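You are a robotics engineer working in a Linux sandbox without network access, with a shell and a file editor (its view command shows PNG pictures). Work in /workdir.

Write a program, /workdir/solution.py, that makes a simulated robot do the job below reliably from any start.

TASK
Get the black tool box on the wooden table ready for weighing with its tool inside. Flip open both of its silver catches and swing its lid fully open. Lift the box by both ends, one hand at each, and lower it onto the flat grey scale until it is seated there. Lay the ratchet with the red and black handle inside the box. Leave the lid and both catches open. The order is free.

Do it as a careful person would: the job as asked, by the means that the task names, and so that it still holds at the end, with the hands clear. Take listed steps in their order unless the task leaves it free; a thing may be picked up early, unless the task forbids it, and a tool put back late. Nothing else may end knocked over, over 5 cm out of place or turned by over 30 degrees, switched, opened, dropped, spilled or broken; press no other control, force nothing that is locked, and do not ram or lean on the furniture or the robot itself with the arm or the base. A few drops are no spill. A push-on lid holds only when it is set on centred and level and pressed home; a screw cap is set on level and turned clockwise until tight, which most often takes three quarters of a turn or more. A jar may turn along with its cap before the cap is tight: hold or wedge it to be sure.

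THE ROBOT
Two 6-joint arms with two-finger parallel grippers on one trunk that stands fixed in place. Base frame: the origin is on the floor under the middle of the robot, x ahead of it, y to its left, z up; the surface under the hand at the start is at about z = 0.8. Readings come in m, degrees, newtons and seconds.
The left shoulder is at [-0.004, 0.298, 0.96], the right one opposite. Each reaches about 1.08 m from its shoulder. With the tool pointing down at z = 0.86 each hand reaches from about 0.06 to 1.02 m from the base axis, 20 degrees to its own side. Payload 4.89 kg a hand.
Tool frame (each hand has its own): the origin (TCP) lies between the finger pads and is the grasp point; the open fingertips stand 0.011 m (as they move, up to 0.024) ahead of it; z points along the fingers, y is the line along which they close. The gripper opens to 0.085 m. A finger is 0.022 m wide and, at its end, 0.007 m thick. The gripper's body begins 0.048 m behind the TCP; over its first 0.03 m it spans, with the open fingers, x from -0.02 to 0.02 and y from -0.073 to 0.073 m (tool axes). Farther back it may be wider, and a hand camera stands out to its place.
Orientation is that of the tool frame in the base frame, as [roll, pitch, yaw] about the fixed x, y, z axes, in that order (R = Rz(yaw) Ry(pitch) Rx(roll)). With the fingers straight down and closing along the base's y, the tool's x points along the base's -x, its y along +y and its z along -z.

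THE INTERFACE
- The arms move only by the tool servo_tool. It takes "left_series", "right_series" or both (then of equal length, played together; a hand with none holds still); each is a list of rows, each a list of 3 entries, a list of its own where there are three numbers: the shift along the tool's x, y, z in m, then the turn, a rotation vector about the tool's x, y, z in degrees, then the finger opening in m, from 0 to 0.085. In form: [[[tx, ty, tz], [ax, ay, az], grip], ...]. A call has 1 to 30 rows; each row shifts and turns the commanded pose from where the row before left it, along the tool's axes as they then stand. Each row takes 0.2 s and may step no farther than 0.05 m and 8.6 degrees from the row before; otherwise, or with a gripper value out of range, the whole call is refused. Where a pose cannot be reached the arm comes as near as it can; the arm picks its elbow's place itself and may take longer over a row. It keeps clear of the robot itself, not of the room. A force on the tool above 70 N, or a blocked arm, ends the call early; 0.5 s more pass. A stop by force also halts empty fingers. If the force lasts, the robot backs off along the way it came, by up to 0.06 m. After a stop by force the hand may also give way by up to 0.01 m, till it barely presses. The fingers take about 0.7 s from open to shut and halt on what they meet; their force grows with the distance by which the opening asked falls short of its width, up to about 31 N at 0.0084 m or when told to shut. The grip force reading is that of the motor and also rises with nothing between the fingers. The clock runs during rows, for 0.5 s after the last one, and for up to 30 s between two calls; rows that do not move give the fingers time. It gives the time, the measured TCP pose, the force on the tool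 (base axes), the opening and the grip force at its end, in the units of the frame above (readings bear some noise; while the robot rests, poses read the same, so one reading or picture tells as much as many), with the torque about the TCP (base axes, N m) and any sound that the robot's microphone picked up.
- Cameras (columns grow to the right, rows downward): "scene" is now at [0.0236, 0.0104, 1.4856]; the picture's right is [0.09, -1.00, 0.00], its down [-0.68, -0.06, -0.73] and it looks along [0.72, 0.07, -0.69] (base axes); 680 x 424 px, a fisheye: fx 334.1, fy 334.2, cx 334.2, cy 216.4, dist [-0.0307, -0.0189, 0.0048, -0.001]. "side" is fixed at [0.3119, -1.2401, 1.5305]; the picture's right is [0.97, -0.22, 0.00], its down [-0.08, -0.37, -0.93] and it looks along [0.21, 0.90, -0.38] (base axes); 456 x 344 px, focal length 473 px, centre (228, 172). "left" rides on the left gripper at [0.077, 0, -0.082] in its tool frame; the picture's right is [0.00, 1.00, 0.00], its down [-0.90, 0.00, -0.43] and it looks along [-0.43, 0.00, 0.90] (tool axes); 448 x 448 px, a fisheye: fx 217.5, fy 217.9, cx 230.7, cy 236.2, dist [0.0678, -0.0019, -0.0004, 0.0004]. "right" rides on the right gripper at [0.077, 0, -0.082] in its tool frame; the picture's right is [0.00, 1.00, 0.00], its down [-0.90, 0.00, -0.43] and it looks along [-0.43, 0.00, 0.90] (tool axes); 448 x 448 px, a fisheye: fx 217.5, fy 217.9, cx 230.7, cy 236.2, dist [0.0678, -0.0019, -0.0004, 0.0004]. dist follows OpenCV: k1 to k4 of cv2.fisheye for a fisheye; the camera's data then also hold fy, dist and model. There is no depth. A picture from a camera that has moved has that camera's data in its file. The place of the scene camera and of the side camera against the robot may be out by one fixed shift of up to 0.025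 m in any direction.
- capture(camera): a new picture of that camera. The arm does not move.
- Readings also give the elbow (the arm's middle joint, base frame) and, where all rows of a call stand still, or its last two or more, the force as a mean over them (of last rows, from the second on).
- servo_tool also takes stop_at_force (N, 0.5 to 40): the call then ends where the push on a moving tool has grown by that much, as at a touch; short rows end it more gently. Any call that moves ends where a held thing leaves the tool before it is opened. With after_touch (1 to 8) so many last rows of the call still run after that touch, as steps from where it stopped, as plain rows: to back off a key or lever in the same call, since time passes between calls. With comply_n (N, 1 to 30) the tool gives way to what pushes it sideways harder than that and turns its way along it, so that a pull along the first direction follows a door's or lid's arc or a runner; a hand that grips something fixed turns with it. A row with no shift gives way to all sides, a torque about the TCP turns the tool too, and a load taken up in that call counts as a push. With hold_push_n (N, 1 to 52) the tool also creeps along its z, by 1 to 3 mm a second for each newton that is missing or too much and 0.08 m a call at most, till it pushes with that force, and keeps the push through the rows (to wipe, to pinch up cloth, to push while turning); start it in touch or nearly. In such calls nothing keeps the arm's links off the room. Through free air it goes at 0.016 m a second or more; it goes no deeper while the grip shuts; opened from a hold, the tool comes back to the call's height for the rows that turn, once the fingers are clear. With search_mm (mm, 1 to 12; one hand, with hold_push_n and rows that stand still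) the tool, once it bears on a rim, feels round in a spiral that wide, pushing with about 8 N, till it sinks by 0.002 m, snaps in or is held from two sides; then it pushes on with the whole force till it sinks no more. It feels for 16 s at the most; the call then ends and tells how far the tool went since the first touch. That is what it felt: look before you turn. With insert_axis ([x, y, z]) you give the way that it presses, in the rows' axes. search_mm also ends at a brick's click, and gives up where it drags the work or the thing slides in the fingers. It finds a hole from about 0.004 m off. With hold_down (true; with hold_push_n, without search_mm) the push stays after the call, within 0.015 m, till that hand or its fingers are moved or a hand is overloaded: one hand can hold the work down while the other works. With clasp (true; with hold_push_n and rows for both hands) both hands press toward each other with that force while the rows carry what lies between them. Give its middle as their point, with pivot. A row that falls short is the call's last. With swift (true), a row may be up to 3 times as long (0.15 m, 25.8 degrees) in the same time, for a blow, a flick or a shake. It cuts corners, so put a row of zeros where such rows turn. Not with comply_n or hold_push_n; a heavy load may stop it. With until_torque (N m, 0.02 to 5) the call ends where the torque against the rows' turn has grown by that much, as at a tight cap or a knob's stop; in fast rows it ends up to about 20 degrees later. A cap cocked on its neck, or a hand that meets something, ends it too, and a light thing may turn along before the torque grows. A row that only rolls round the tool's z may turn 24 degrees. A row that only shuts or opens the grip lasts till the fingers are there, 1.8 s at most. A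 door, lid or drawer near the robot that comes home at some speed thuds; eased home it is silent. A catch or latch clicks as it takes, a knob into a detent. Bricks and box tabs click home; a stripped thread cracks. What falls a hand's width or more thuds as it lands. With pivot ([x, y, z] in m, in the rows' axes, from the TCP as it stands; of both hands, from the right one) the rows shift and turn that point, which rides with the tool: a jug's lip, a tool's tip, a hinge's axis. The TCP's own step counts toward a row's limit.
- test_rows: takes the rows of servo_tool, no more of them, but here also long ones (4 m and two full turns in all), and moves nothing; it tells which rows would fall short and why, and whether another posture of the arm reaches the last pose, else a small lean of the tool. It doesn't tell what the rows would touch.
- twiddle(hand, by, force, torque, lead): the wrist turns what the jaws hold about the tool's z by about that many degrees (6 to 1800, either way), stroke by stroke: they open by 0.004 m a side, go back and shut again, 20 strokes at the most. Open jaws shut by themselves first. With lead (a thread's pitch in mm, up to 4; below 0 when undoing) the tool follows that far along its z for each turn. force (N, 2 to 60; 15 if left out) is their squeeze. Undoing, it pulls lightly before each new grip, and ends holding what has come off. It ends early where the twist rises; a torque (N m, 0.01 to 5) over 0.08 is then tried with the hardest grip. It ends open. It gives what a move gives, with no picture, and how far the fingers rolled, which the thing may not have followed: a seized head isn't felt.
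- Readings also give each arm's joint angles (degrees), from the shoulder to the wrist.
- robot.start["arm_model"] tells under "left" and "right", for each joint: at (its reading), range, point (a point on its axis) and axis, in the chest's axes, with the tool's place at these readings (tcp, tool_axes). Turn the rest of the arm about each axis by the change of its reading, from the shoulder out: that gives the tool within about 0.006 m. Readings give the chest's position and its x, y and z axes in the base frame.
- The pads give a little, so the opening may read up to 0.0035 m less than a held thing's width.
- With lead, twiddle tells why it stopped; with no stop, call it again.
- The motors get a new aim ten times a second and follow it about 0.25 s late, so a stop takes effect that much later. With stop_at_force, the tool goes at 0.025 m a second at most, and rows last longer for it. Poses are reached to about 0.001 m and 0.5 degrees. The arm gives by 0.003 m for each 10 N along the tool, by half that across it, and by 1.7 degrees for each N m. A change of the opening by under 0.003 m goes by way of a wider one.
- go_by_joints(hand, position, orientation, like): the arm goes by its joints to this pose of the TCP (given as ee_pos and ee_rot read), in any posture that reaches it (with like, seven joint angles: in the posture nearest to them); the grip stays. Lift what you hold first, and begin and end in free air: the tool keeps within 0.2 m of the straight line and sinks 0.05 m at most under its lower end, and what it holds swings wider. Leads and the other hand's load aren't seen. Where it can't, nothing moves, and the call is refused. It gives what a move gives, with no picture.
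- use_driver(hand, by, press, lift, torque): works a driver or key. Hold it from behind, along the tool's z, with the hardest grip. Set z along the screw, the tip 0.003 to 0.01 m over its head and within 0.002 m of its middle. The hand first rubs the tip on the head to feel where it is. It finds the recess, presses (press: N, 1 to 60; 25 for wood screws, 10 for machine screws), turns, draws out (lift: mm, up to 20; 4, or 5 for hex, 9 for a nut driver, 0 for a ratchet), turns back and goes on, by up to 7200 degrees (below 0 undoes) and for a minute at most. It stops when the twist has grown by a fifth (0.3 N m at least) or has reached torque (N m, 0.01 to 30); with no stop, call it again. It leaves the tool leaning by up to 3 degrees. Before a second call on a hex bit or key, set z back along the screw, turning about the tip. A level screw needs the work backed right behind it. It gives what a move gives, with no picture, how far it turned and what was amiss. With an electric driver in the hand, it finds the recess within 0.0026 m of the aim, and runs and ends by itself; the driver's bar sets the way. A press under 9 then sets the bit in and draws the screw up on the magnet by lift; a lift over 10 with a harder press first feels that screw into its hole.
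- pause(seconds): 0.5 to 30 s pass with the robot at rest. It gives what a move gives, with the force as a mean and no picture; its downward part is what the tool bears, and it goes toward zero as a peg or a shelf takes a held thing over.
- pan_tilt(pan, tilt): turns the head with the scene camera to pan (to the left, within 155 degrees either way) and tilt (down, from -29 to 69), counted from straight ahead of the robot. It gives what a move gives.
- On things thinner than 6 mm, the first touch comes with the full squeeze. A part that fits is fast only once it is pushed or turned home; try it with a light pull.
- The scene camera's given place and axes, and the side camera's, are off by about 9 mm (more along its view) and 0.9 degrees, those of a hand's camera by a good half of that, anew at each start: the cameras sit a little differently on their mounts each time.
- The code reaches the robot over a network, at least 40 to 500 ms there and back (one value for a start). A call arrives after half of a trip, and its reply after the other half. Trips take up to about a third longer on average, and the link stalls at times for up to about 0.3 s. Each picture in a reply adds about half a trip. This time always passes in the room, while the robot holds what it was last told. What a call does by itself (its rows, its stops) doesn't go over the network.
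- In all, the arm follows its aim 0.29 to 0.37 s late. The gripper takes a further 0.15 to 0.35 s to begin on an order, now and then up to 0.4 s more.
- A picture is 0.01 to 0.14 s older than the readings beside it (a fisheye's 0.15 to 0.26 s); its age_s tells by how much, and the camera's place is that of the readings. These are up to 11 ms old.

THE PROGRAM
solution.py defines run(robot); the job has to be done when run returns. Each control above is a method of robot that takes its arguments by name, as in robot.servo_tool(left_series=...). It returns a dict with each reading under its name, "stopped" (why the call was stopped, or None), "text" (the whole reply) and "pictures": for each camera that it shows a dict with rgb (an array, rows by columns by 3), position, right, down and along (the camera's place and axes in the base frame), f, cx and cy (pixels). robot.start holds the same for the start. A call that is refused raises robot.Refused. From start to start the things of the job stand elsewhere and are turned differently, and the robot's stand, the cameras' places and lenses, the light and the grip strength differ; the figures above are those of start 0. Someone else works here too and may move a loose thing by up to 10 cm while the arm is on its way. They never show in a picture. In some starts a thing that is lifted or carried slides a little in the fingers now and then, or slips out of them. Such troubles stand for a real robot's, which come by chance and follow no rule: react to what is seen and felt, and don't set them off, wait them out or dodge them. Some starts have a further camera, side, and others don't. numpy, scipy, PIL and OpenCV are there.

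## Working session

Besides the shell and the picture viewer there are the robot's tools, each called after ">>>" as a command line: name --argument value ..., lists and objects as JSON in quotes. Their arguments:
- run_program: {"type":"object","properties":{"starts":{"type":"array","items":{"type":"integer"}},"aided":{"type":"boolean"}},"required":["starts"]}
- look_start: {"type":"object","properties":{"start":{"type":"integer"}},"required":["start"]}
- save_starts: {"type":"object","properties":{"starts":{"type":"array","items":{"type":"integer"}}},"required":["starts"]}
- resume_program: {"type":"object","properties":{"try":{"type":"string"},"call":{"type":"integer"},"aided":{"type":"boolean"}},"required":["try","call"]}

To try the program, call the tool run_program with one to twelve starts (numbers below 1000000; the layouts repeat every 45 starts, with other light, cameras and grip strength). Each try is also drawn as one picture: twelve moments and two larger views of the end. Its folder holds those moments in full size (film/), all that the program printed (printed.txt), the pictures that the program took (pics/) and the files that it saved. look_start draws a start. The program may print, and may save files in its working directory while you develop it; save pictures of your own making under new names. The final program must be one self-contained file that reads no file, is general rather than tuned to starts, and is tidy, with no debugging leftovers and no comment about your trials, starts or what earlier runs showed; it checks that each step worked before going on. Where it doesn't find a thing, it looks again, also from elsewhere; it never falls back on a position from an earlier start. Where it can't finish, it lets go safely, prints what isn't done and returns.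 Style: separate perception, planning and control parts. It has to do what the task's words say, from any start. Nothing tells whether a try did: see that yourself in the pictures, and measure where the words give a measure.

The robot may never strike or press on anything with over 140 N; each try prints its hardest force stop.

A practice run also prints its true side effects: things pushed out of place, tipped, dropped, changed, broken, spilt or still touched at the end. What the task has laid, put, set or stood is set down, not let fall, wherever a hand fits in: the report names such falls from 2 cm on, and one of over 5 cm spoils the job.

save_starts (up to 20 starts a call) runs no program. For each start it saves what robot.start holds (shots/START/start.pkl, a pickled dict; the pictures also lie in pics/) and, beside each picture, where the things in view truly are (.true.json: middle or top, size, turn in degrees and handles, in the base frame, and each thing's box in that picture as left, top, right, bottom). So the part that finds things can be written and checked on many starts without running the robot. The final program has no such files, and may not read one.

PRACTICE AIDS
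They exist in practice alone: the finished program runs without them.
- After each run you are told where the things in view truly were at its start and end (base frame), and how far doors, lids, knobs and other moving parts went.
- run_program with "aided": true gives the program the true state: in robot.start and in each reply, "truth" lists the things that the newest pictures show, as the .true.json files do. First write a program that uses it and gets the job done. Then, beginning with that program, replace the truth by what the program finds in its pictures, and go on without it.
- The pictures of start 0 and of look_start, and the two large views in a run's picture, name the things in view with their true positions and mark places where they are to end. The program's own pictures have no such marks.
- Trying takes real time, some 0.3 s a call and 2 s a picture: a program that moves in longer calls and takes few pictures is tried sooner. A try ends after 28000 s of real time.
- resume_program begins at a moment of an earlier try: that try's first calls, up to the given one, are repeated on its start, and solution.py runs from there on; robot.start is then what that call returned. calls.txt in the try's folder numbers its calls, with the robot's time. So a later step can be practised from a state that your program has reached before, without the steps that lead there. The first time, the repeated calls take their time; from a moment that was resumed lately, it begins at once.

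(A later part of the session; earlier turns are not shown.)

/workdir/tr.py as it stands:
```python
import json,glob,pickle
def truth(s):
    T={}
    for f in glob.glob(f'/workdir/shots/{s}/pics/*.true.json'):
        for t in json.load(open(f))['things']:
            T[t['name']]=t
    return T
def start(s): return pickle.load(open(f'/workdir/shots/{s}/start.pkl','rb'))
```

```bash
cd /workdir; sed -n 278,296p src/p1*; cat src/p4*; cat t18.py; cat lib.py
```

```text
    reddest = np.argsort(-red)[:600]
    places = np.unique(np.round(chart.points[reddest[red[reddest] > 0.3]] / 0.009), axis=0) * 0.009
    if not len(places):
        return 0.0, None
    rating, x, y, yaw = best_fits(rate, places, np.arange(0, 360, 6), 0.009, count=2)[0]
    found = flat_pose(x, y, yaw, floor)
    # The bounds of the colours lie on top of the handle, above the charted plane.
    eye = min((apply(inverse(found), view.eye[:3, 3]) - grip.mean(0) for view in views), key=np.linalg.norm)
    return rating, found @ pose((0.003 + 0.0085 * np.clip(eye[0] / eye[2], -1.5, 1.5)) * X)


def edge_samples(block, eye, spacing, creases):
    """Points on a block's outline as seen from the eye, and on the edges of its top.

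    Gives the points, the edges' directions, ways into the face that is seen
    and whether each point lies on the outline.
    """
    local = apply(inverse(block.frame), eye)


# =============================================================================
# The job
# =============================================================================

class Job:
    """Looks, plans and works step by step, and starts afresh after each setback."""

    SETBACKS = 12

    def __init__(self, robot):
        arms = {hand: Arm(hand, robot.start) for hand in HANDS}
        self.world = World()
        self.hands = Hands(robot, arms)
        self.skills = Skills(self.hands)
        self.eyes = Eyes(robot, self.world)
        self.planner = Planner(arms)
        self.first_pictures = robot.start["pictures"]
        self.knows_front = False
        self.has_laid = False
        self.returns = 0            # carries that were turned back because of the scale

    # ---- moving through free air

    def travel(self, hand, goal, opening, load=None):
        hands, world = self.hands, self.world
        room = Room(self.planner.surroundings(world, () if load is None else ["ratchet"]),
                    other_arm=hands.spheres(self.planner.other(hand)), load=load, table=world.table,
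                    floor=TABLE_Z + (0.18 if load is None else 0.02))
        path = self.planner.travel(hand, hands.aims[hand], goal, max(opening, hands.openings[hand]), room)
        if path is None:
            raise Setback(f"the {hand} arm has no free way")
        if load is not None:
            return hands.go({hand: path[1:]}, step=0.025, turn=5.0, rest=4)
        hands.openings[hand] = opening
        hands.go({hand: path[1:]}, rest=4)
        hands.tare(hand)

    def park(self, *hands):
        away = [hand for hand in hands if apart(self.hands.tool(hand), self.planner.parks[hand])[0] > 0.02]
        self.bring({hand: self.planner.parks[hand] for hand in away}, FULL_OPENING)

    def bring(self, goals, opening):
        """Takes the hands to their goals one after the other, in whichever order is free."""
        waiting = list(goals)
        if len(waiting) == 2:
            try:
                self.travel(waiting[0], goals[waiting[0]], opening)
                waiting.pop(0)
            except Setback:
                waiting.reverse()
        for hand in waiting:
            self.travel(hand, goals[hand], opening)

    def reach(self, choice, frame, opening):
        """Parks the other hand and brings the chosen one to where its way begins."""
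        if choice.hand is None:
            raise Setback("the next step is out of reach")
        self.park(self.planner.other(choice.hand))
        self.travel(choice.hand, frame @ choice.tools[0], opening)

    # ---- looking

    def views(self, *cameras):
        return self.eyes.views(cameras, self.hands.bulk())

    def turn_head(self, target):
        self.hands.turn_head(target)
        self.eyes.head_turned()

    def views_of(self, target, hand, count=1):
        """Views of a place from the hand, each from another side."""
        views, poses = [], []
        self.park(self.planner.other(hand))
        for _ in range(count):
            tool = self.planner.lookout(self.world, hand, target, poses)
            if tool is None:
                break
            self.travel(hand, tool, FULL_OPENING)
            poses.append(tool)
            views += self.views(hand)
        return views

    def find_table_and_box(self):
        views = self.eyes.views(CAMERAS, self.hands.bulk(), self.first_pictures) if self.first_pictures else []
        self.first_pictures = None
        for heading in (0, -45, 45, None):
            has_table = views and (self.world.table is not None or self.eyes.search_table(views))
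            if has_table and self.eyes.search_box(views):
                return
            if heading is not None:
                self.park(*HANDS)
                self.turn_head(apply(flat_pose(0.0, 0.0, heading), 0.8 * X))
                views = self.views(*CAMERAS)
        raise Setback("the tool box is not to be seen")

    def study_box(self):
        """Close views that calibrate the hands' cameras and show which side is the front."""
        views = []
        for hand in HANDS:
            fresh = self.views_of(apply(self.world.box, BOX_TOP * Z), hand, 2)
            if fresh and not self.eyes.follow_box(fresh):
                raise Setback("the tool box is not where it was")
            views += fresh
        self.knows_front = self.eyes.tell_front(views)
        if not self.knows_front:
            raise Setback("the box's front cannot be told from its back")
        return views

    def survey(self):
        """Finds all things anew."""
        world, eyes = self.world, self.eyes
        if world.box is None:
            self.find_table_and_box()
        close = [] if self.knows_front else self.study_box()
        self.park(*HANDS)
        self.turn_head(world.box[:3, 3] * (0.8, 0.8, 1))
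        views = self.views(*CAMERAS)
        if not (eyes.search_box(views) if not close else eyes.follow_box(views)):
            self.find_table_and_box()
        views += close
        spots = [world.box[:3, 3], *apply(world.table, patch((0.3, 0.22), (2, 2)))]
        while not (eyes.search_scale(views) and eyes.search_ratchet(views)):
            if not spots:
                raise Setback("the scale or the ratchet is not to be seen")
            spot = spots.pop(0)
            views += self.views_of(spot, HANDS[int(spot[1] < 0)])
        self.park(*HANDS)
        eyes.chart_bare_wood(views)
        world.on_scale = world.on_scale and self.is_seated()

    def is_seated(self):
        return np.linalg.norm((self.world.box - self.world.scale)[:2, 3]) < 0.036

    def covers_button(self):
        return FOOTPRINT.placed(self.world.box).distance(apply(self.world.scale, TARE)) < 0

    def glance(self, *cameras):
        """Refines the box's pose; it has to be about where the step was planned for."""
        before, views = self.world.box, self.views(*cameras)
        found = self.eyes.follow_box(views)
        if not found and len(cameras) < len(CAMERAS):
            views += self.views(*(camera for camera in CAMERAS if camera not in cameras))
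            found = self.eyes.follow_box(views)
        if not found or self.has_moved(before, self.world.box):
            raise Setback("the tool box has been moved")
        return views

    @staticmethod
    def has_moved(before, after):
        distance, turn = apart(before, after)
        return distance > 0.015 or turn > 6

    # ---- the steps

    def open_box(self):
        world = self.world
        for side in sorted({1, -1} - world.open_catches):
            choice = self.planner.catch(world, side)
            self.reach(choice, world.box, 0.0)
            self.glance(choice.hand)
            self.skills.flip_catch(choice.hand, world.box @ choice.tools)
            world.open_catches |= {side}
        choice = self.planner.lid(world)
        self.reach(choice, world.box, BAR_OPENING)
        self.glance(choice.hand)
        self.eyes.box_touched()
        self.skills.open_lid(choice.hand, world.box @ choice.tools)
        world.lid = LID_OPEN
        self.glance(choice.hand, "scene")

    def aim_at_ratchet(self, hand):
        before, views = self.world.ratchet, self.views(hand)
        if not self.eyes.search_ratchet(views, before):
            self.planner.mishaps.append((hand, self.hands.tool(hand)))
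            raise Setback("the ratchet is not where it was")
        return not self.has_moved(before, self.world.ratchet)

    def drag_ratchet(self, choice):
        self.reach(choice, self.world.ratchet, LOOKING_OPENING)
        if not self.aim_at_ratchet(choice.hand):
            raise Setback("the ratchet has been moved")
        self.skills.drag(choice.hand, self.world.ratchet @ choice.tools)

    def put_ratchet_in(self):
        world, hands = self.world, self.hands
        for _ in range(3):
            choice = self.planner.ratchet(world)
            self.reach(choice, world.ratchet, LOOKING_OPENING)
            hand, hold = choice.hand, choice.tools[1]
            if self.aim_at_ratchet(hand):
                hands.go({hand: [shifted(world.ratchet @ hold, 0.05 * Z)]}, step=0.02, rest=3, touch=7)
                if self.aim_at_ratchet(hand):
                    break
                hands.go({hand: [shifted(hands.aims[hand], 0.1 * Z)]})
        else:
            raise Setback("the ratchet does not stay in its place")
        self.skills.pick(hand, world.ratchet @ hold)
        laying = self.planner.lay(world, hand, hold)
        self.travel(hand, world.box @ laying.tools[0], 0.0, ratchet_spheres(hold))
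        if not self.skills.holds_ratchet(hand):
            raise Setback("the ratchet has left the fingers")
        self.glance(hand, "scene")
        self.skills.lay(hand, world.box @ laying.tools)
        world.ratchet, world.ratchet_inside, self.has_laid = world.box @ laying.goal, True, True
        if not (self.eyes.search_ratchet(self.views(hand), world.ratchet) and world.ratchet_inside):
            raise Setback("the ratchet is not to be seen in the box")

    def scale_has_moved(self, views, box):
        before = self.world.scale
        return not self.eyes.search_scale(views, box) or self.has_moved(before, self.world.scale)

    def carry(self, step):
        world, pinch = self.world, bool(self.world.lid)

        def goal():
            return world.scale @ step.goal if step.onto_scale else step.goal

        plan = self.planner.carry(world, goal())
        if plan.holds is None:
            raise Setback("the carry is out of reach")
        self.bring({hand: world.box @ plan.holds[hand][0] for hand in HANDS}, WALL_OPENING if pinch else FULL_OPENING)
        if self.scale_has_moved(self.glance(*CAMERAS), world.box):
            raise Setback("the scale has been moved")
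        self.eyes.box_touched()
        porter = Porter(self.hands, world.box, plan.holds, pinch)
        porter.take()
        way = route(world.box, goal(), plan.slides)
        trouble = self.slide(porter, way) if plan.slides else self.bear(porter, way, step.onto_scale)
        heights = porter.lower() - TABLE_Z
        over_scale = not stays_off(porter.box, SCALE, world.scale, 0.0)
        self.eyes.box_carried(raised(porter.box, TABLE_Z + over_scale * SCALE_TOP))
        porter.leave()
        world.on_scale = step.onto_scale and not trouble and heights.min() > 0.3 * SCALE_TOP
        if trouble or world.on_scale != step.onto_scale:
            raise Setback(trouble or "the box has not come to rest on the scale")
        self.glance(*CAMERAS)

    @staticmethod
    def slide(porter, way):
        """Slides the held box along its way; gives what went wrong, if anything."""
        for station in way[1:]:
            if not (porter.shift(station, 0.008) and porter.clasps()):
                return "the box does not slide freely"
        return None

    def bear(self, porter, way, watch_scale):
        """Takes the held box along its way to just above the goal; gives what went wrong, if anything."""
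        stations = [shifted(way[0], 0.02 * Z), *way[1:-1], shifted(way[-1], 0.012 * Z)]
        for index, station in enumerate(stations):
            level = 1 < index < len(stations) - 1
            borne = porter.shift(station, 0.012 if level else 0.005) and porter.bears()
            if not borne and index < len(stations) - 1:
                return "the box is not borne by both hands"
            if watch_scale and level and self.returns < 2 and self.scale_has_moved(self.views("scene"), station):
                self.returns += 1
                for earlier in stations[index - 1:0:-1]:
                    porter.shift(earlier)
                return "the scale has been moved"
        return None

    # ---- the whole

    def let_go(self):
        """Opens the fingers a little and draws both hands up out of the way."""
        hands = self.hands
        for hand in HANDS:
            if self.skills.holds_ratchet(hand) and hands.load(hand) < 4:
                hands.move({hand: [raised(hands.aims[hand], TABLE_Z + 0.02)]}, step=0.005, touch=4)
            if 0.002 < hands.width(hand) < BAR_OPENING - 0.002:
                hands.grip(BAR_OPENING + 0.005, hand)
        for hand in HANDS:
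            if hands.tool(hand)[2, 3] < TABLE_Z + HOVER:
                self.planner.mishaps.append((hand, hands.tool(hand)))
                hands.move({hand: [raised(hands.aims[hand], TABLE_Z + HOVER + 0.022)]}, step=0.02, rest=2, touch=12)

    def undone(self):
        world = self.world
        parts = {"both catches open": len(world.open_catches) == 2, "the lid open": world.lid > 0,
                 "the ratchet in the box": world.ratchet_inside, "the box on the scale": world.on_scale}
        return [part for part, done in parts.items() if not done]

    def work(self):
        """Does what is left to do, or clears the way for it; tells whether there was a way."""
        dragging = self.planner.drag(self.world)
        if dragging.hand:
            self.drag_ratchet(dragging)
            return True
        if self.world.ratchet_inside and not self.has_laid and self.planner.ratchet(self.world).hand:
            self.put_ratchet_in()
        steps = plan_steps(self.planner, self.world)
        for step in steps:
            if step.kind == "open":
                self.open_box()
            elif step.kind == "ratchet":
                self.put_ratchet_in()
            else:
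                self.carry(step)
        return bool(steps)

    def run(self):
        for _ in range(self.SETBACKS):
            try:
                self.survey()
                if not self.undone():
                    print("The open box stands on the scale with the ratchet in it.")
                    if self.covers_button():
                        print("It lies over the scale's button.")
                    return
                if not self.work():
                    print("No safe way to go on was found within the arms' reach.")
                    break
            except Setback as setback:
                print(f"Setback: {setback}.")
                if isinstance(setback, Stuck):
                    self.world.open_catches = frozenset()
                self.let_go()
        print("Not done: " + ", ".join(self.undone() or ["the last check"]) + ".")


def run(robot):
    Job(robot).run()
from lib import *
# close hand views of the ratchet from traced runs: fit with the cap in view and with it masked
rows=[]
for d in sorted(glob.glob('runs/01[567]_start*')):
    try: recs=records(d)
    except Exception as e: continue
    for rec in recs:
        w=rec['world']
        if len(rec['cams'])!=1 or rec['cams'][0][0]=='scene' or w['ratchet'] is None or w['ratchet_inside'] or not w['lid']: continue
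        eye=rec['cams'][0][1]
        if np.linalg.norm(eye[:2,3]-w['ratchet'][:2,3])>0.16: continue
        try: vs,tr=rec_views(d,rec)
        except Exception as e: continue
        W=World(**w); e=Eyes(None,W); e.tracker=tr; near=W.ratchet
        if not e.search_ratchet(vs,near): print(d,rec['n'],'not found'); continue
        full=W.ratchet; out=[]
        for cut in (-0.075,-0.04,-0.02):
            v=vs[0]; keep=v.open.copy()
            pts=apply(full,np.array([(cut,-.08,.013),(cut,.08,.013),(-.2,.08,.013),(-.2,-.08,.013)])); pts=np.concatenate([np.linspace(a,b,10) for a,b in zip(pts,np.roll(pts,-1,0))])
            cv2.fillPoly(v.open,[np.clip(v.pixels(pts),-500,1000).astype(np.int32)],0)
            W.ratchet=near; ok=e.search_ratchet(vs,near); v.open=keep
            m=inverse(full)@W.ratchet; g=apply(m,RATCHET_GRIP*X)-RATCHET_GRIP*X
            out.append('%5.1f %5.1f %5.1f'%(g[0]*1000,g[1]*1000,yaw_of(m)) if ok else '      lost       ')
        print(d[5:],rec['n'],'h%.2f'%(eye[2,3]-0.8),' | '.join(out),flush=True)
import glob,sys,time,pickle,json
exec(''.join(open(f).read() for f in sorted(glob.glob('/workdir/src/p*.py'))))
from tr import truth,start
np.set_printoptions(precision=4,suppress=True,linewidth=200)
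def bulk_of(r,arms):
    cs=[];rs=[]
    for h in HANDS:
        c,ra,_=arms[h].spheres(tool_of(r,h),min(r[h+'_width'],0.085)); cs.append(c); rs.append(ra)
    return np.concatenate(cs),np.concatenate(rs)
def tframe(T,n):
    t=T[n]; return flat_pose(t['centre'][0],t['centre'][1],t['yaw'])
def err(a,b,mod=360):
    if a is None: return '      None      '
    d=a[:2,3]-b[:2,3]; return '%5.1f %5.1f %5.1f'%(d[0]*1000,d[1]*1000,(yaw_of(a)-yaw_of(b)+mod/2)%mod-mod/2)
def show_classes(v):
    c=v.classes; im=c[...,WOOD,None]*[60,140,200]+c[...,GREY,None]*[200,200,200]+c[...,DARK,None]*[120,0,0]+c[...,RED,None]*[0,0,255]+c[...,YELLOW,None]*[0,255,255]
    im=im*v.open[...,None]+(1-v.open[...,None])*(0.5*v.rgb[...,::-1]+[0,60,0])
    return np.clip(im,0,255).astype(np.uint8)
def tile(ims,cols):
    h=max(i.shape[0] for i in ims); ims=[np.pad(i,((0,h-i.shape[0]),(0,0),(0,0))) for i in ims]
    rows=[np.hstack(ims[i:i+cols]) for i in range(0,len(ims),cols)]; w=max(r.shape[1] for r in rows)
    return np.vstack([np.pad(r,((0,0),(0,w-r.shape[1]),(0,0))) for r in rows])
def true_world(s):
    T=truth(s); t=pickle.load(open('/workdir/tables.pkl','rb'))[s]
    t=flat_pose(round(t[0,3]/0.05)*0.05,round(t[1,3]/0.05)*0.05,round(yaw_of(t)/90)*90)
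    return World(t,tframe(T,'tool box'),tframe(T,'parts scale'),tframe(T,'ratchet'))
def ls(t):
    z=t[:3,2]; return '%3.0f,%3.0f'%(np.degrees(np.arctan2(z[0],-z[2])),np.degrees(np.arcsin(z[1])))
def cs(c,k=1): return '%s %4.1f %s'%(c.hand[0],c.cost,ls(c.tools[k])) if c.hand else '      --      '
def carry_s(c,w): return '%4.1f L%s R%s turn %4.0f'%(c.cost,ls(c.holds['left'][1]),ls(c.holds['right'][1]),wrapped(yaw_of(c.route[-1])-yaw_of(w.box))) if c.holds else '             --                 '
def why(P,hand,tools,opening,room,top=3,label=None):
    """tools (V,K,4,4): print binding constraint of best ways"""
    arm=P.arms[hand]; ang,sl=arm.joints(tools); re=sl/0.02; e=P.ease(hand,tools,opening,room); tot=np.minimum(re,e).min(1)
    for v in np.argsort(-tot)[:top]:
        k=np.minimum(re,e)[v].argmin(); msg='reach %.1f@%d ease %.1f@%d'%(re[v].min(),re[v].argmin(),e[v].min(),e[v].argmin())
        k=e[v].argmin(); c,ra,wa=arm.spheres(tools[v,k],opening); best=(9,)
        for i,b in enumerate(room.blocks):
            g=(b.distance(c)-ra-wa)/(2*wa); g[:3]=9; best=min(best,(g.min(),'blk%d'%i,int(g.argmin())))
        for i,b in enumerate(room.riding):
            fr=room.frames if room.frames.ndim==2 else room.frames[k]
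            g=(b.placed(fr).distance(c)-ra-wa)/(2*wa); g[:3]=9; best=min(best,(g.min(),'ride%d'%i,int(g.argmin())))
        g=(c[:,2]-0.8-ra-wa)/(2*wa); g[:3]=9; best=min(best,(g.min(),'floor',int(g.argmin())))
        print('   ',hand,v,label[v] if label is not None else '',msg,'%.1f %s sph%d'%best,ang[v,re[v].argmin()].round())
def fake_bare(w):
    def bare(p):
        loc=apply(inverse(w.table),p)
        return on_table(w.table,p,0.0)&~((loc[...,0]>0.33)&(loc[...,1]>-0.42))|(slab((0.11,0.21),(-1,1)).placed(w.box).distance(p)<0)
    return bare
def describe(P,w,steps):
    out=[]
    for st in steps:
        if st.kind=='open':
            c=[P.catch(w,1),P.catch(w,-1)]; w=replace(w,open_catches=frozenset((1,-1))); l=P.lid(w); w=replace(w,lid=LID_OPEN)
            bar=apply(l.tools[-3],(0,0,0.007))-HINGE; ang=np.degrees(np.arctan2(bar[2],-bar[0]))-5
            out.append('open[%.1f %.1f %.1f@%.0f]'%(c[0].cost,c[1].cost,l.cost,ang))
        elif st.kind=='ratchet':
            c=P.ratchet(w); out.append('rat[%.1f]'%c.cost); w=replace(w,ratchet_inside=True,ratchet=w.box@c.goal)
        else:
            st=replace(st,goal=w.scale@st.goal) if st.onto_scale else st
            c=P.carry(w,st.goal); 
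            kind='pinch' if w.lid else 'SLIDE' if c.slides else 'clasp'
            out.append('%s[%.1f %s→%s%.2f,%.2f,%.0f]'%(kind,c.cost,('L%s R%s'%(ls(c.holds['left'][1]),ls(c.holds['right'][1]))).replace(' ','') if c.holds else '','S ' if st.onto_scale else '',*st.goal[:2,3],yaw_of(st.goal)))
            w=replace(w,ratchet=st.goal@inverse(w.box)@w.ratchet if w.ratchet_inside else w.ratchet,box=st.goal)
    return ' '.join(out)
MOUNT=pose((0.077,0,-0.082),np.column_stack([(0,1,0),unit((-0.9,0,-0.43)),unit((-0.43,0,0.9))]))
def view_of(path,opening=0.048,wood=USUAL_WOOD,bulk=None):
    p=json.load(open(path+'.json')); p['rgb']=cv2.imread(path+'.png')[:,:,::-1].copy(); cam=path.split('_')[-1]
    if bulk is None:
        if cam in HANDS:
            eye=pose(p['position'],np.column_stack([p['right'],p['down'],p['along']])); tool=eye@inverse(MOUNT); h=hand_spheres(opening); bulk=(apply(tool,h[:,:3]),h[:,3])
        else: bulk=(np.zeros((1,3)),np.array([0.01]))
    return View(cam,p,bulk,wood)
def ortho(v,frame,z,xr,yr,res=0.0005,cls=False):
    xs,ys=np.arange(*xr,res),np.arange(*yr,res)[::-1]
    pts=apply(frame,lattice(xs,ys,z)).reshape(len(ys),len(xs),3)
    im=show_classes(v).astype(np.float32) if cls else v.rgb[...,::-1].copy()
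    return np.clip(v.sample(im,v.pixels(pts)),0,255).astype(np.uint8)
def top_view(w,title='',boxes=(),px=230):
    im=np.full((int(1.9*px),int(1.85*px),3),255,np.uint8)
    def P(p): p=np.asarray(p); return np.stack([(0.7-p[...,1])*px,(1.7-p[...,0])*px],-1).astype(np.int32)
    def rect(fr,xs,ys,col,fill=False):
        pts=P(apply(fr,np.array([(xs[0],ys[0],0),(xs[1],ys[0],0),(xs[1],ys[1],0),(xs[0],ys[1],0)])))
        cv2.fillPoly(im,[pts],col) if fill else cv2.polylines(im,[pts],True,col,1)
    rect(w.table,(-.65,.65),(-.45,.45),(170,215,240),True); rect(w.table,(-3,3),(.583,.62),(0,200,255),True)
    for x in POSTS: rect(w.table,(x-.05,x+.05),(.56,.62),(0,120,200),True)
    rect(w.scale,(-.085,.085),(-.11,.11),(170,170,170),True); cv2.circle(im,tuple(map(int,P(apply(w.scale,TARE)))),2,(0,0,0),-1)
    rect(w.box,(-.1,.1),(-.2,.2),(40,40,40),True); rect(w.box,(-.135,-.1),(-.05,.05),(0,160,0),True)
    for b in boxes: rect(b,(-.1,.1),(-.2,.2),(255,0,0)); rect(b,(-.135,-.1),(-.05,.05),(0,160,0))
    rect(w.ratchet,(-.1,0),(-.015,.015),(0,0,220),True); rect(w.ratchet,(0,.1),(-.008,.008),(120,120,120),True)
    for y,col in ((.42,(255,0,0)),(-.42,(0,0,255))):
        c=tuple(map(int,P((0.06,y)))); cv2.circle(im,c,12,col,-1); cv2.circle(im,c,int(0.9*px),col,1); cv2.circle(im,c,int(1.09*px),col,1)
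    cv2.putText(im,title,(5,22),0,0.8,(0,0,0),2); return im
def records(d):
    f=open(d+'/views.pkl','rb'); recs=[]
    while True:
        try: recs.append(pickle.load(f))
        except EOFError: return recs
def rec_views(d,rec):
    out=[]; tr=Tracker(); tr.state=rec['state']; tr.covariance=rec['cov']
    for cam,stated in rec['cams']:
        cands=[p for p in sorted(glob.glob(d+'/pics/*_%s.json'%cam)) if np.allclose(json.load(open(p))['position'],stated[:3,3],atol=1e-6) and np.allclose(json.load(open(p))['along'],stated[:3,2],atol=2e-3)]
        if cam=='scene':
            allp=sorted(glob.glob(d+'/pics/*_scene.json')); k=sum(1 for r in records(d) if r['n']<rec['n'] and any(c=='scene' for c,_ in r['cams'])); cands=[allp[k]]
        v=view_of(cands[0][:-5],wood=rec['woods'][cam],bulk=rec['bulk']); v.eye=tr.eye(v); v.path=cands[0][:-5]; out.append(v)
    return out,tr
```

```bash
cd /workdir; cat src/p3*; cat dev.py
```

```text
# =============================================================================
# Control
# =============================================================================

class Hands:
    """Moves the arms along given poses and reads what they feel."""

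    def __init__(self, robot, arms):
        self.robot, self.arms, self.reading = robot, arms, robot.start
        self.aims = {hand: self.tool(hand) for hand in HANDS}
        self.openings = {hand: min(self.width(hand), FULL_OPENING) for hand in HANDS}
        self.unloaded = {hand: np.zeros(6) for hand in HANDS}

    def tool(self, hand):
        return tool_of(self.reading, hand)

    def width(self, hand):
        return self.reading[hand + "_width"]

    def wrench(self, hand):
        """Force and torque on the tool, counted from the last taring."""
        force = self.reading.get(hand + "_mean force", self.reading[hand + "_contact_force"])
        return np.concatenate([force, self.reading[hand + "_wrist_torque"]]) - self.unloaded[hand]

    def load(self, hand):
        return -self.wrench(hand)[2]

    def spheres(self, hand):
        return self.arms[hand].spheres(self.tool(hand), min(self.width(hand), FULL_OPENING))

    def bulk(self):
        """Centres and radii of spheres that fill both arms."""
        return [np.concatenate(column) for column in zip(*(self.spheres(hand)[:2] for hand in HANDS))]

    def _row(self, hand, start, end):
        step = inverse(start) @ end
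        turn = Rotation.from_matrix(step[:3, :3]).as_rotvec(degrees=True)
        return [step[:3, 3].tolist(), turn.tolist(), float(self.openings[hand])]

    def move(self, paths, step=ROW_LENGTH, turn=ROW_TURN, rest=0, touch=None):
        """Plays the hands' waypoints together; gives why the move stopped short, if it did.

        With touch (N), the move ends where the tool meets that much force.
        """
        paths = {hand: [self.aims[hand], *path] for hand, path in paths.items()}
        poses = {hand: path[:1] for hand, path in paths.items()}
        for legs in zip(*(itertools.pairwise(path) for path in paths.values())):
            count = max(steps_between(*leg, step, turn) for leg in legs)
            for hand, leg in zip(paths, legs):
                poses[hand].extend(between(*leg, np.arange(1, count + 1) / count))
        poses = {hand: own + own[-1:] * rest for hand, own in poses.items()}
        rows = {hand: [self._row(hand, *leg) for leg in itertools.pairwise(own)] for hand, own in poses.items()}
        options = {} if touch is None else {"stop_at_force": touch}
        total = len(next(iter(rows.values())))
        for chunk in np.array_split(np.arange(total), -(-total // 30)):
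            series = {hand + "_series": own[chunk[0]:chunk[-1] + 1] for hand, own in rows.items()}
            self.reading = self.robot.servo_tool(**series, **options)
            if self.reading["stopped"]:
                self.aims.update({hand: self.tool(hand) for hand in paths})
                return self.reading["stopped"]
            self.aims.update({hand: own[chunk[-1] + 1] for hand, own in poses.items()})
        return None

    def go(self, paths, **how):
        """A move that is to run to its end."""
        stopped = self.move(paths, **how)
        if stopped:
            raise Setback(f"a move was stopped: {stopped}")

    def approach(self, paths):
        """A slow move close to things, which is to touch nothing."""
        self.go(paths, step=0.02, rest=3, touch=7)
        self.tare(*paths)

    def grip(self, opening, *hands):
        self.openings.update(dict.fromkeys(hands, opening))
        self.move({hand: [] for hand in hands}, rest=1)

    def tare(self, *hands):
        """For hands at rest in free air: takes their poses and forces as the new zero."""
        for hand in hands:
            self.unloaded[hand] = self.unloaded[hand] + self.wrench(hand)
            self.aims[hand] = self.tool(hand)

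    def turn_head(self, target):
        pan = np.degrees(np.arctan2(target[1], target[0]))
        tilt = np.degrees(np.arctan2(1.49 - target[2], np.hypot(*target[:2])))
        self.reading = self.robot.pan_tilt(pan=float(pan), tilt=float(np.clip(tilt, 20, 62)))


class Skills:
    """The contact moves of one hand. Each starts and ends hovering, and raises Setback if it fails."""

    def __init__(self, hands):
        self.hands = hands

    def flip_catch(self, hand, tools):
        hands = self.hands
        hover, start, *arc, pressed, above = tools
        hands.approach({hand: [hover, start]})
        hands.go({hand: [start, *arc]}, step=0.005, touch=7)
        met = hands.move({hand: [pressed, shifted(pressed, -0.014 * Z)]}, step=0.002, touch=3.5)
        short = hands.tool(hand)[2, 3] - pressed[2, 3]
        hands.go({hand: [shifted(hands.aims[hand], above[:3, 3] - pressed[:3, 3])]}, step=0.025)
        if not met or abs(short) > 0.011:
            raise Setback("the catch's stop was not felt")

    def open_lid(self, hand, tools):
        hands = self.hands
        hover, before, hold, *arc, after, above = tools
        hands.approach({hand: [hover, before, hold]})
        hands.go({hand: [hold]})
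        hands.grip(0.0, hand)
        if not 0.005 < hands.width(hand) < 0.016:
            raise Setback("the lid's bar is not between the fingers")
        hands.go({hand: between(hold, arc[0], [0.4])}, step=0.004, rest=4)
        if hands.load(hand) > 8.5:
            hands.go({hand: [hold]}, step=0.004)
            raise Stuck("the lid does not lift")
        hands.go({hand: arc}, step=0.015, turn=4.0, rest=2)
        held = hands.width(hand) > 0.005
        hands.grip(BAR_OPENING, hand)
        hands.go({hand: [after, above]}, step=0.01, rest=2)
        if not held:
            raise Setback("the lid's bar left the fingers")

    def pick(self, hand, hold):
        hands = self.hands
        hands.grip(RATCHET_OPENING, hand)
        hands.approach({hand: [hold]})
        hands.grip(0.0, hand)
        hands.go({hand: [shifted(hold, 0.015 * Z)]}, step=0.005, rest=4)
        if not self.holds_ratchet(hand):
            raise Setback("the ratchet was not taken up")
        hands.go({hand: [shifted(hold, 0.05 * Z)]}, step=0.012)

    def holds_ratchet(self, hand):
        return 0.004 < self.hands.width(hand) < 0.03 and self.hands.load(hand) > 1.0

    def lay(self, hand, tools):
        hands = self.hands
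        hover, down, above = tools
        hands.go({hand: [hover]}, step=0.02)
        if not self.set_down(hand, down):
            raise Setback("the ratchet was not brought down onto the box's floor")
        hands.grip(RATCHET_OPENING, hand)
        hands.go({hand: [shifted(hands.aims[hand], 0.04 * Z), above]}, step=0.02, rest=3)

    def set_down(self, hand, down):
        """Lowers the held ratchet till it lies flat at about this tool pose; tells whether it does.

        One that hangs aslant touches early, and turns flat in the fingers under a firmer push.
        """
        hands = self.hands
        for touch in (4, 14):
            hands.move({hand: [shifted(down, -0.008 * Z)]}, step=0.005, touch=touch)
            if hands.tool(hand)[2, 3] < down[2, 3] + 0.015:
                return hands.width(hand) > 0.004
        return False

    def drag(self, hand, tools):
        hands = self.hands
        _, hold, goal, above = tools
        hands.approach({hand: [hold]})
        hands.grip(0.0, hand)
        if not 0.004 < hands.width(hand) < 0.042:
            raise Setback("the ratchet is not between the fingers")
        hands.go({hand: [goal]}, step=0.005, touch=10)
        hands.grip(LOOKING_OPENING, hand)
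        hands.go({hand: [above]}, step=0.02, rest=3)


class Porter:
    """Holds the box with both hands: pinching its end walls, or clasping it while it is shut."""

    CLASP_FORCE = 36.0

    def __init__(self, hands, box, holds, pinch):
        self.hands, self.box, self.holds, self.pinch = hands, box, holds, pinch
        self.aims = {hand: tools[-1] for hand, tools in holds.items()}
        self.inward = {hand: -outward_of(aim) for hand, aim in self.aims.items()}

    def _goals(self):
        return {hand: [self.box @ aim] for hand, aim in self.aims.items()}

    def _pushes(self):
        return {hand: -self.hands.wrench(hand)[:3] @ self.box[:3, :3] @ self.inward[hand] for hand in HANDS}

    def _advance(self, distances):
        self.aims = {hand: shifted(aim, distances[hand] * self.inward[hand]) for hand, aim in self.aims.items()}

    def _correct_clasp(self):
        self._advance({hand: np.clip((self.CLASP_FORCE - push) / 3000, -0.002, 0.005)
                       for hand, push in self._pushes().items()})

    def take(self):
        hands = self.hands
        hands.approach({hand: self.box @ tools[:2] for hand, tools in self.holds.items()})
        if self.pinch:
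            hands.go(self._goals())
            hands.grip(0.0, *HANDS)
            if not all(0.002 < hands.width(hand) < 0.022 for hand in HANDS):
                raise Setback("an end wall is not between the fingers")
            return
        self._advance(dict.fromkeys(HANDS, CLASP_GAP + 0.002))
        for _ in range(8):
            hands.go(self._goals(), step=0.004, rest=4)
            if min(self._pushes().values()) > self.CLASP_FORCE - 5:
                return
            self._correct_clasp()
        raise Setback("the box gives no hold to the clasp")

    def shift(self, box, step=0.012):
        """Moves the box to this pose; tells whether the move ran to its end."""
        start, self.box = self.box, box
        way = between(start, box, np.linspace(0, 1, steps_between(start, box, 1.0, 4.0) + 1)[1:])
        stopped = self.hands.move({hand: way @ aim for hand, aim in self.aims.items()}, step=step, turn=4.0, rest=4)
        if not self.pinch:
            self._correct_clasp()
        return not stopped

    def bears(self):
        loads = [self.hands.load(hand) for hand in HANDS]
        return min(loads) > 0.2 * BOX_WEIGHT and sum(loads) > 0.82 * BOX_WEIGHT

    def clasps(self):
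        """Whether both hands press on the box, and nothing but the table's friction against it."""
        resistance = sum(self.hands.wrench(hand)[:2] for hand in HANDS)
        return min(self._pushes().values()) > 0.3 * self.CLASP_FORCE and np.linalg.norm(resistance) < 1.4 * BOX_WEIGHT

    def lower(self):
        """Lowers each hand till its end of the box bears on something; gives the ends' heights."""
        hands = self.hands
        for _ in range(25):
            drops = {hand: np.clip((hands.load(hand) - 0.5) / 3000, 0, 0.004) for hand in HANDS}
            if max(drops.values()) < 0.0005:
                break
            hands.move({hand: [shifted(hands.aims[hand], -drop * Z)] for hand, drop in drops.items()}, rest=3)
        return np.array([hands.tool(hand)[2, 3] - aim[2, 3] for hand, aim in self.aims.items()])

    def leave(self):
        hands = self.hands
        if self.pinch:
            hands.grip(WALL_OPENING, *HANDS)
        boxes = {hand: hands.aims[hand] @ inverse(self.aims[hand]) for hand in HANDS}
        hands.move({hand: [boxes[hand] @ self.holds[hand][1]] for hand in HANDS}, step=0.005)
        hands.go({hand: [boxes[hand] @ self.holds[hand][0]] for hand in HANDS}, step=0.02, rest=3)


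def outward_of(hold):
    """The normal of the face that a hold in the box frame lies at."""
    axis = np.argmax(np.abs(hold[:2, 3]) / BOX_HALF)
    return np.sign(hold[axis, 3]) * np.eye(3)[axis]


# ---- development trace (not part of the final program)
import time as _time
np.set_printoptions(precision=3, suppress=True, linewidth=220)
_T = {}
_LOG = open("trace.txt", "w")
def _say(*a):
    print(*a, file=_LOG, flush=True)
class _Spy:
    def __init__(s, robot):
        s.r = robot; s.start = robot.start; s.Refused = robot.Refused; s.n = 0; s.note(robot.start); s.clock = 0
    def note(s, r):
        for t in r.get("truth", []) or []: _T[t["name"]] = t
    def __getattr__(s, name):
        def call(**k):
            r = getattr(s.r, name)(**k); s.n += 1; s.note(r); s.clock = r.get("clock", s.clock)
            if name == "servo_tool":
                known = ('mean force', 'clock', '_ee_', 'contact_force', 'wrist_torque', '_width', 'gripper_force', 'joint angles', '_elbow', 'joints allow', 'chest', 'head pan', 'stops so far')
                extra = [l[:110] for l in r['text'].split('\n') if l and not any(q in l for q in known)]
                hs = [h for h in HANDS if h + "_series" in k]
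                _say('  #%d t%.0f n%d' % (s.n, r['clock'], len(k[hs[0] + '_series'])), *["%s %s F%s M%s w%.4f" % (h[0], np.array(r[h + '_ee_pos']), np.array(r.get(h + '_mean force', r[h + '_contact_force'])).round(1), np.array(r[h + '_wrist_torque']), r[h + '_width']) for h in hs], extra or '')
                for l in extra:
                    if 'leant' in l or 'thud' in l or 'blocked' in l: print('!! #%d' % s.n, l)
            elif name == "capture": _say('  #%d pic %s' % (s.n, k['camera']))
            return r
        return call
def _err(frame, name):
    if frame is None: return 'None'
    t = _T.get(name)
    own = '(%.4f %.4f %.1f)' % (*frame[:2, 3], yaw_of(frame))
    if not t or 'yaw' not in t: return own
    return own + ' err(%.1f %.1f %.1f)' % (*(1000 * (frame[:2, 3] - t['centre'][:2])), wrapped(yaw_of(frame) - t['yaw']))
def _wrap(cls, name, show=None):
    f = getattr(cls, name)
    def g(self, *a, **k):
        if show is None: _say('%s.%s' % (cls.__name__, name), *[x for x in a if isinstance(x, str)])
        r = f(self, *a, **k)
        if show is not None: _say('%s.%s ->' % (cls.__name__, name), show(self, r, a))
        return r
    setattr(cls, name, g)
for _n in ('flip_catch', 'open_lid', 'pick', 'lay', 'drag'): _wrap(Skills, _n)
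for _n in ('take', 'leave'): _wrap(Porter, _n)
_wrap(Porter, 'lower', lambda s, r, a: str(r - TABLE_Z))
for _n in ('survey', 'open_box', 'put_ratchet_in', 'carry', 'let_go'): _wrap(Job, _n)
for _n in ('search_box', 'follow_box', 'tell_front'): _wrap(Eyes, _n, lambda s, r, a: '%s lid %.0f %s sp%.1f' % (r, s.world.lid, _err(s.world.box, 'tool box'), 1000 * s.tracker.box_spread()))
_wrap(Eyes, 'search_scale', lambda s, r, a: '%s %s' % (r, _err(s.world.scale, 'parts scale')))
_wrap(Eyes, 'search_ratchet', lambda s, r, a: '%s in=%s %s' % (r, s.world.ratchet_inside, _err(s.world.ratchet, 'ratchet')))
_wrap(Tracker, 'update', lambda s, r, a: '%d %.2f' % r)
_hc = handle_evidence
def handle_evidence(*a):
    r = _hc(*a); _say('   handle %.2f' % r); return r
import pickle as _pickle
_VIEWS = open('views.pkl', 'wb'); _ev = Eyes.views
def _views(self, cameras, bulk, pictures=None):
    woods = dict(self.woods); out = _ev(self, cameras, bulk, pictures)
    _pickle.dump(dict(n=self.robot.n, cams=[(v.camera, v.stated) for v in out], bulk=bulk, woods=woods, state=self.tracker.state, cov=self.tracker.covariance, world={k: v for k, v in vars(self.world).items() if k != 'bare'}, truth=dict(_T)), _VIEWS); _VIEWS.flush()
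    return out
Eyes.views = _views
_ps = plan_steps
def plan_steps(planner, world):
    t = _time.time(); steps = _ps(planner, world)
    txt = 'plan: ' + ' '.join(s.kind if s.goal is None else 'carry%s(%.2f,%.2f,%.0f)' % ('S' * int(s.onto_scale), *s.goal[:2, 3], yaw_of(s.goal)) for s in steps) + ' %.0fs' % (_time.time() - t)
    print(txt); _say(txt); return steps
_init = Setback.__init__
def _noted(self, *a): _say('SETBACK', *a); _init(self, *a)
Setback.__init__ = _noted
def run(robot):
    spy = _Spy(robot); job = Job(spy)
    try: job.run()
    finally: print('calls', spy.n, 'clock', spy.clock); _say('mounts', job.eyes.tracker.state[6:] * np.tile([1000] * 3 + [1] * 3, 3))
```

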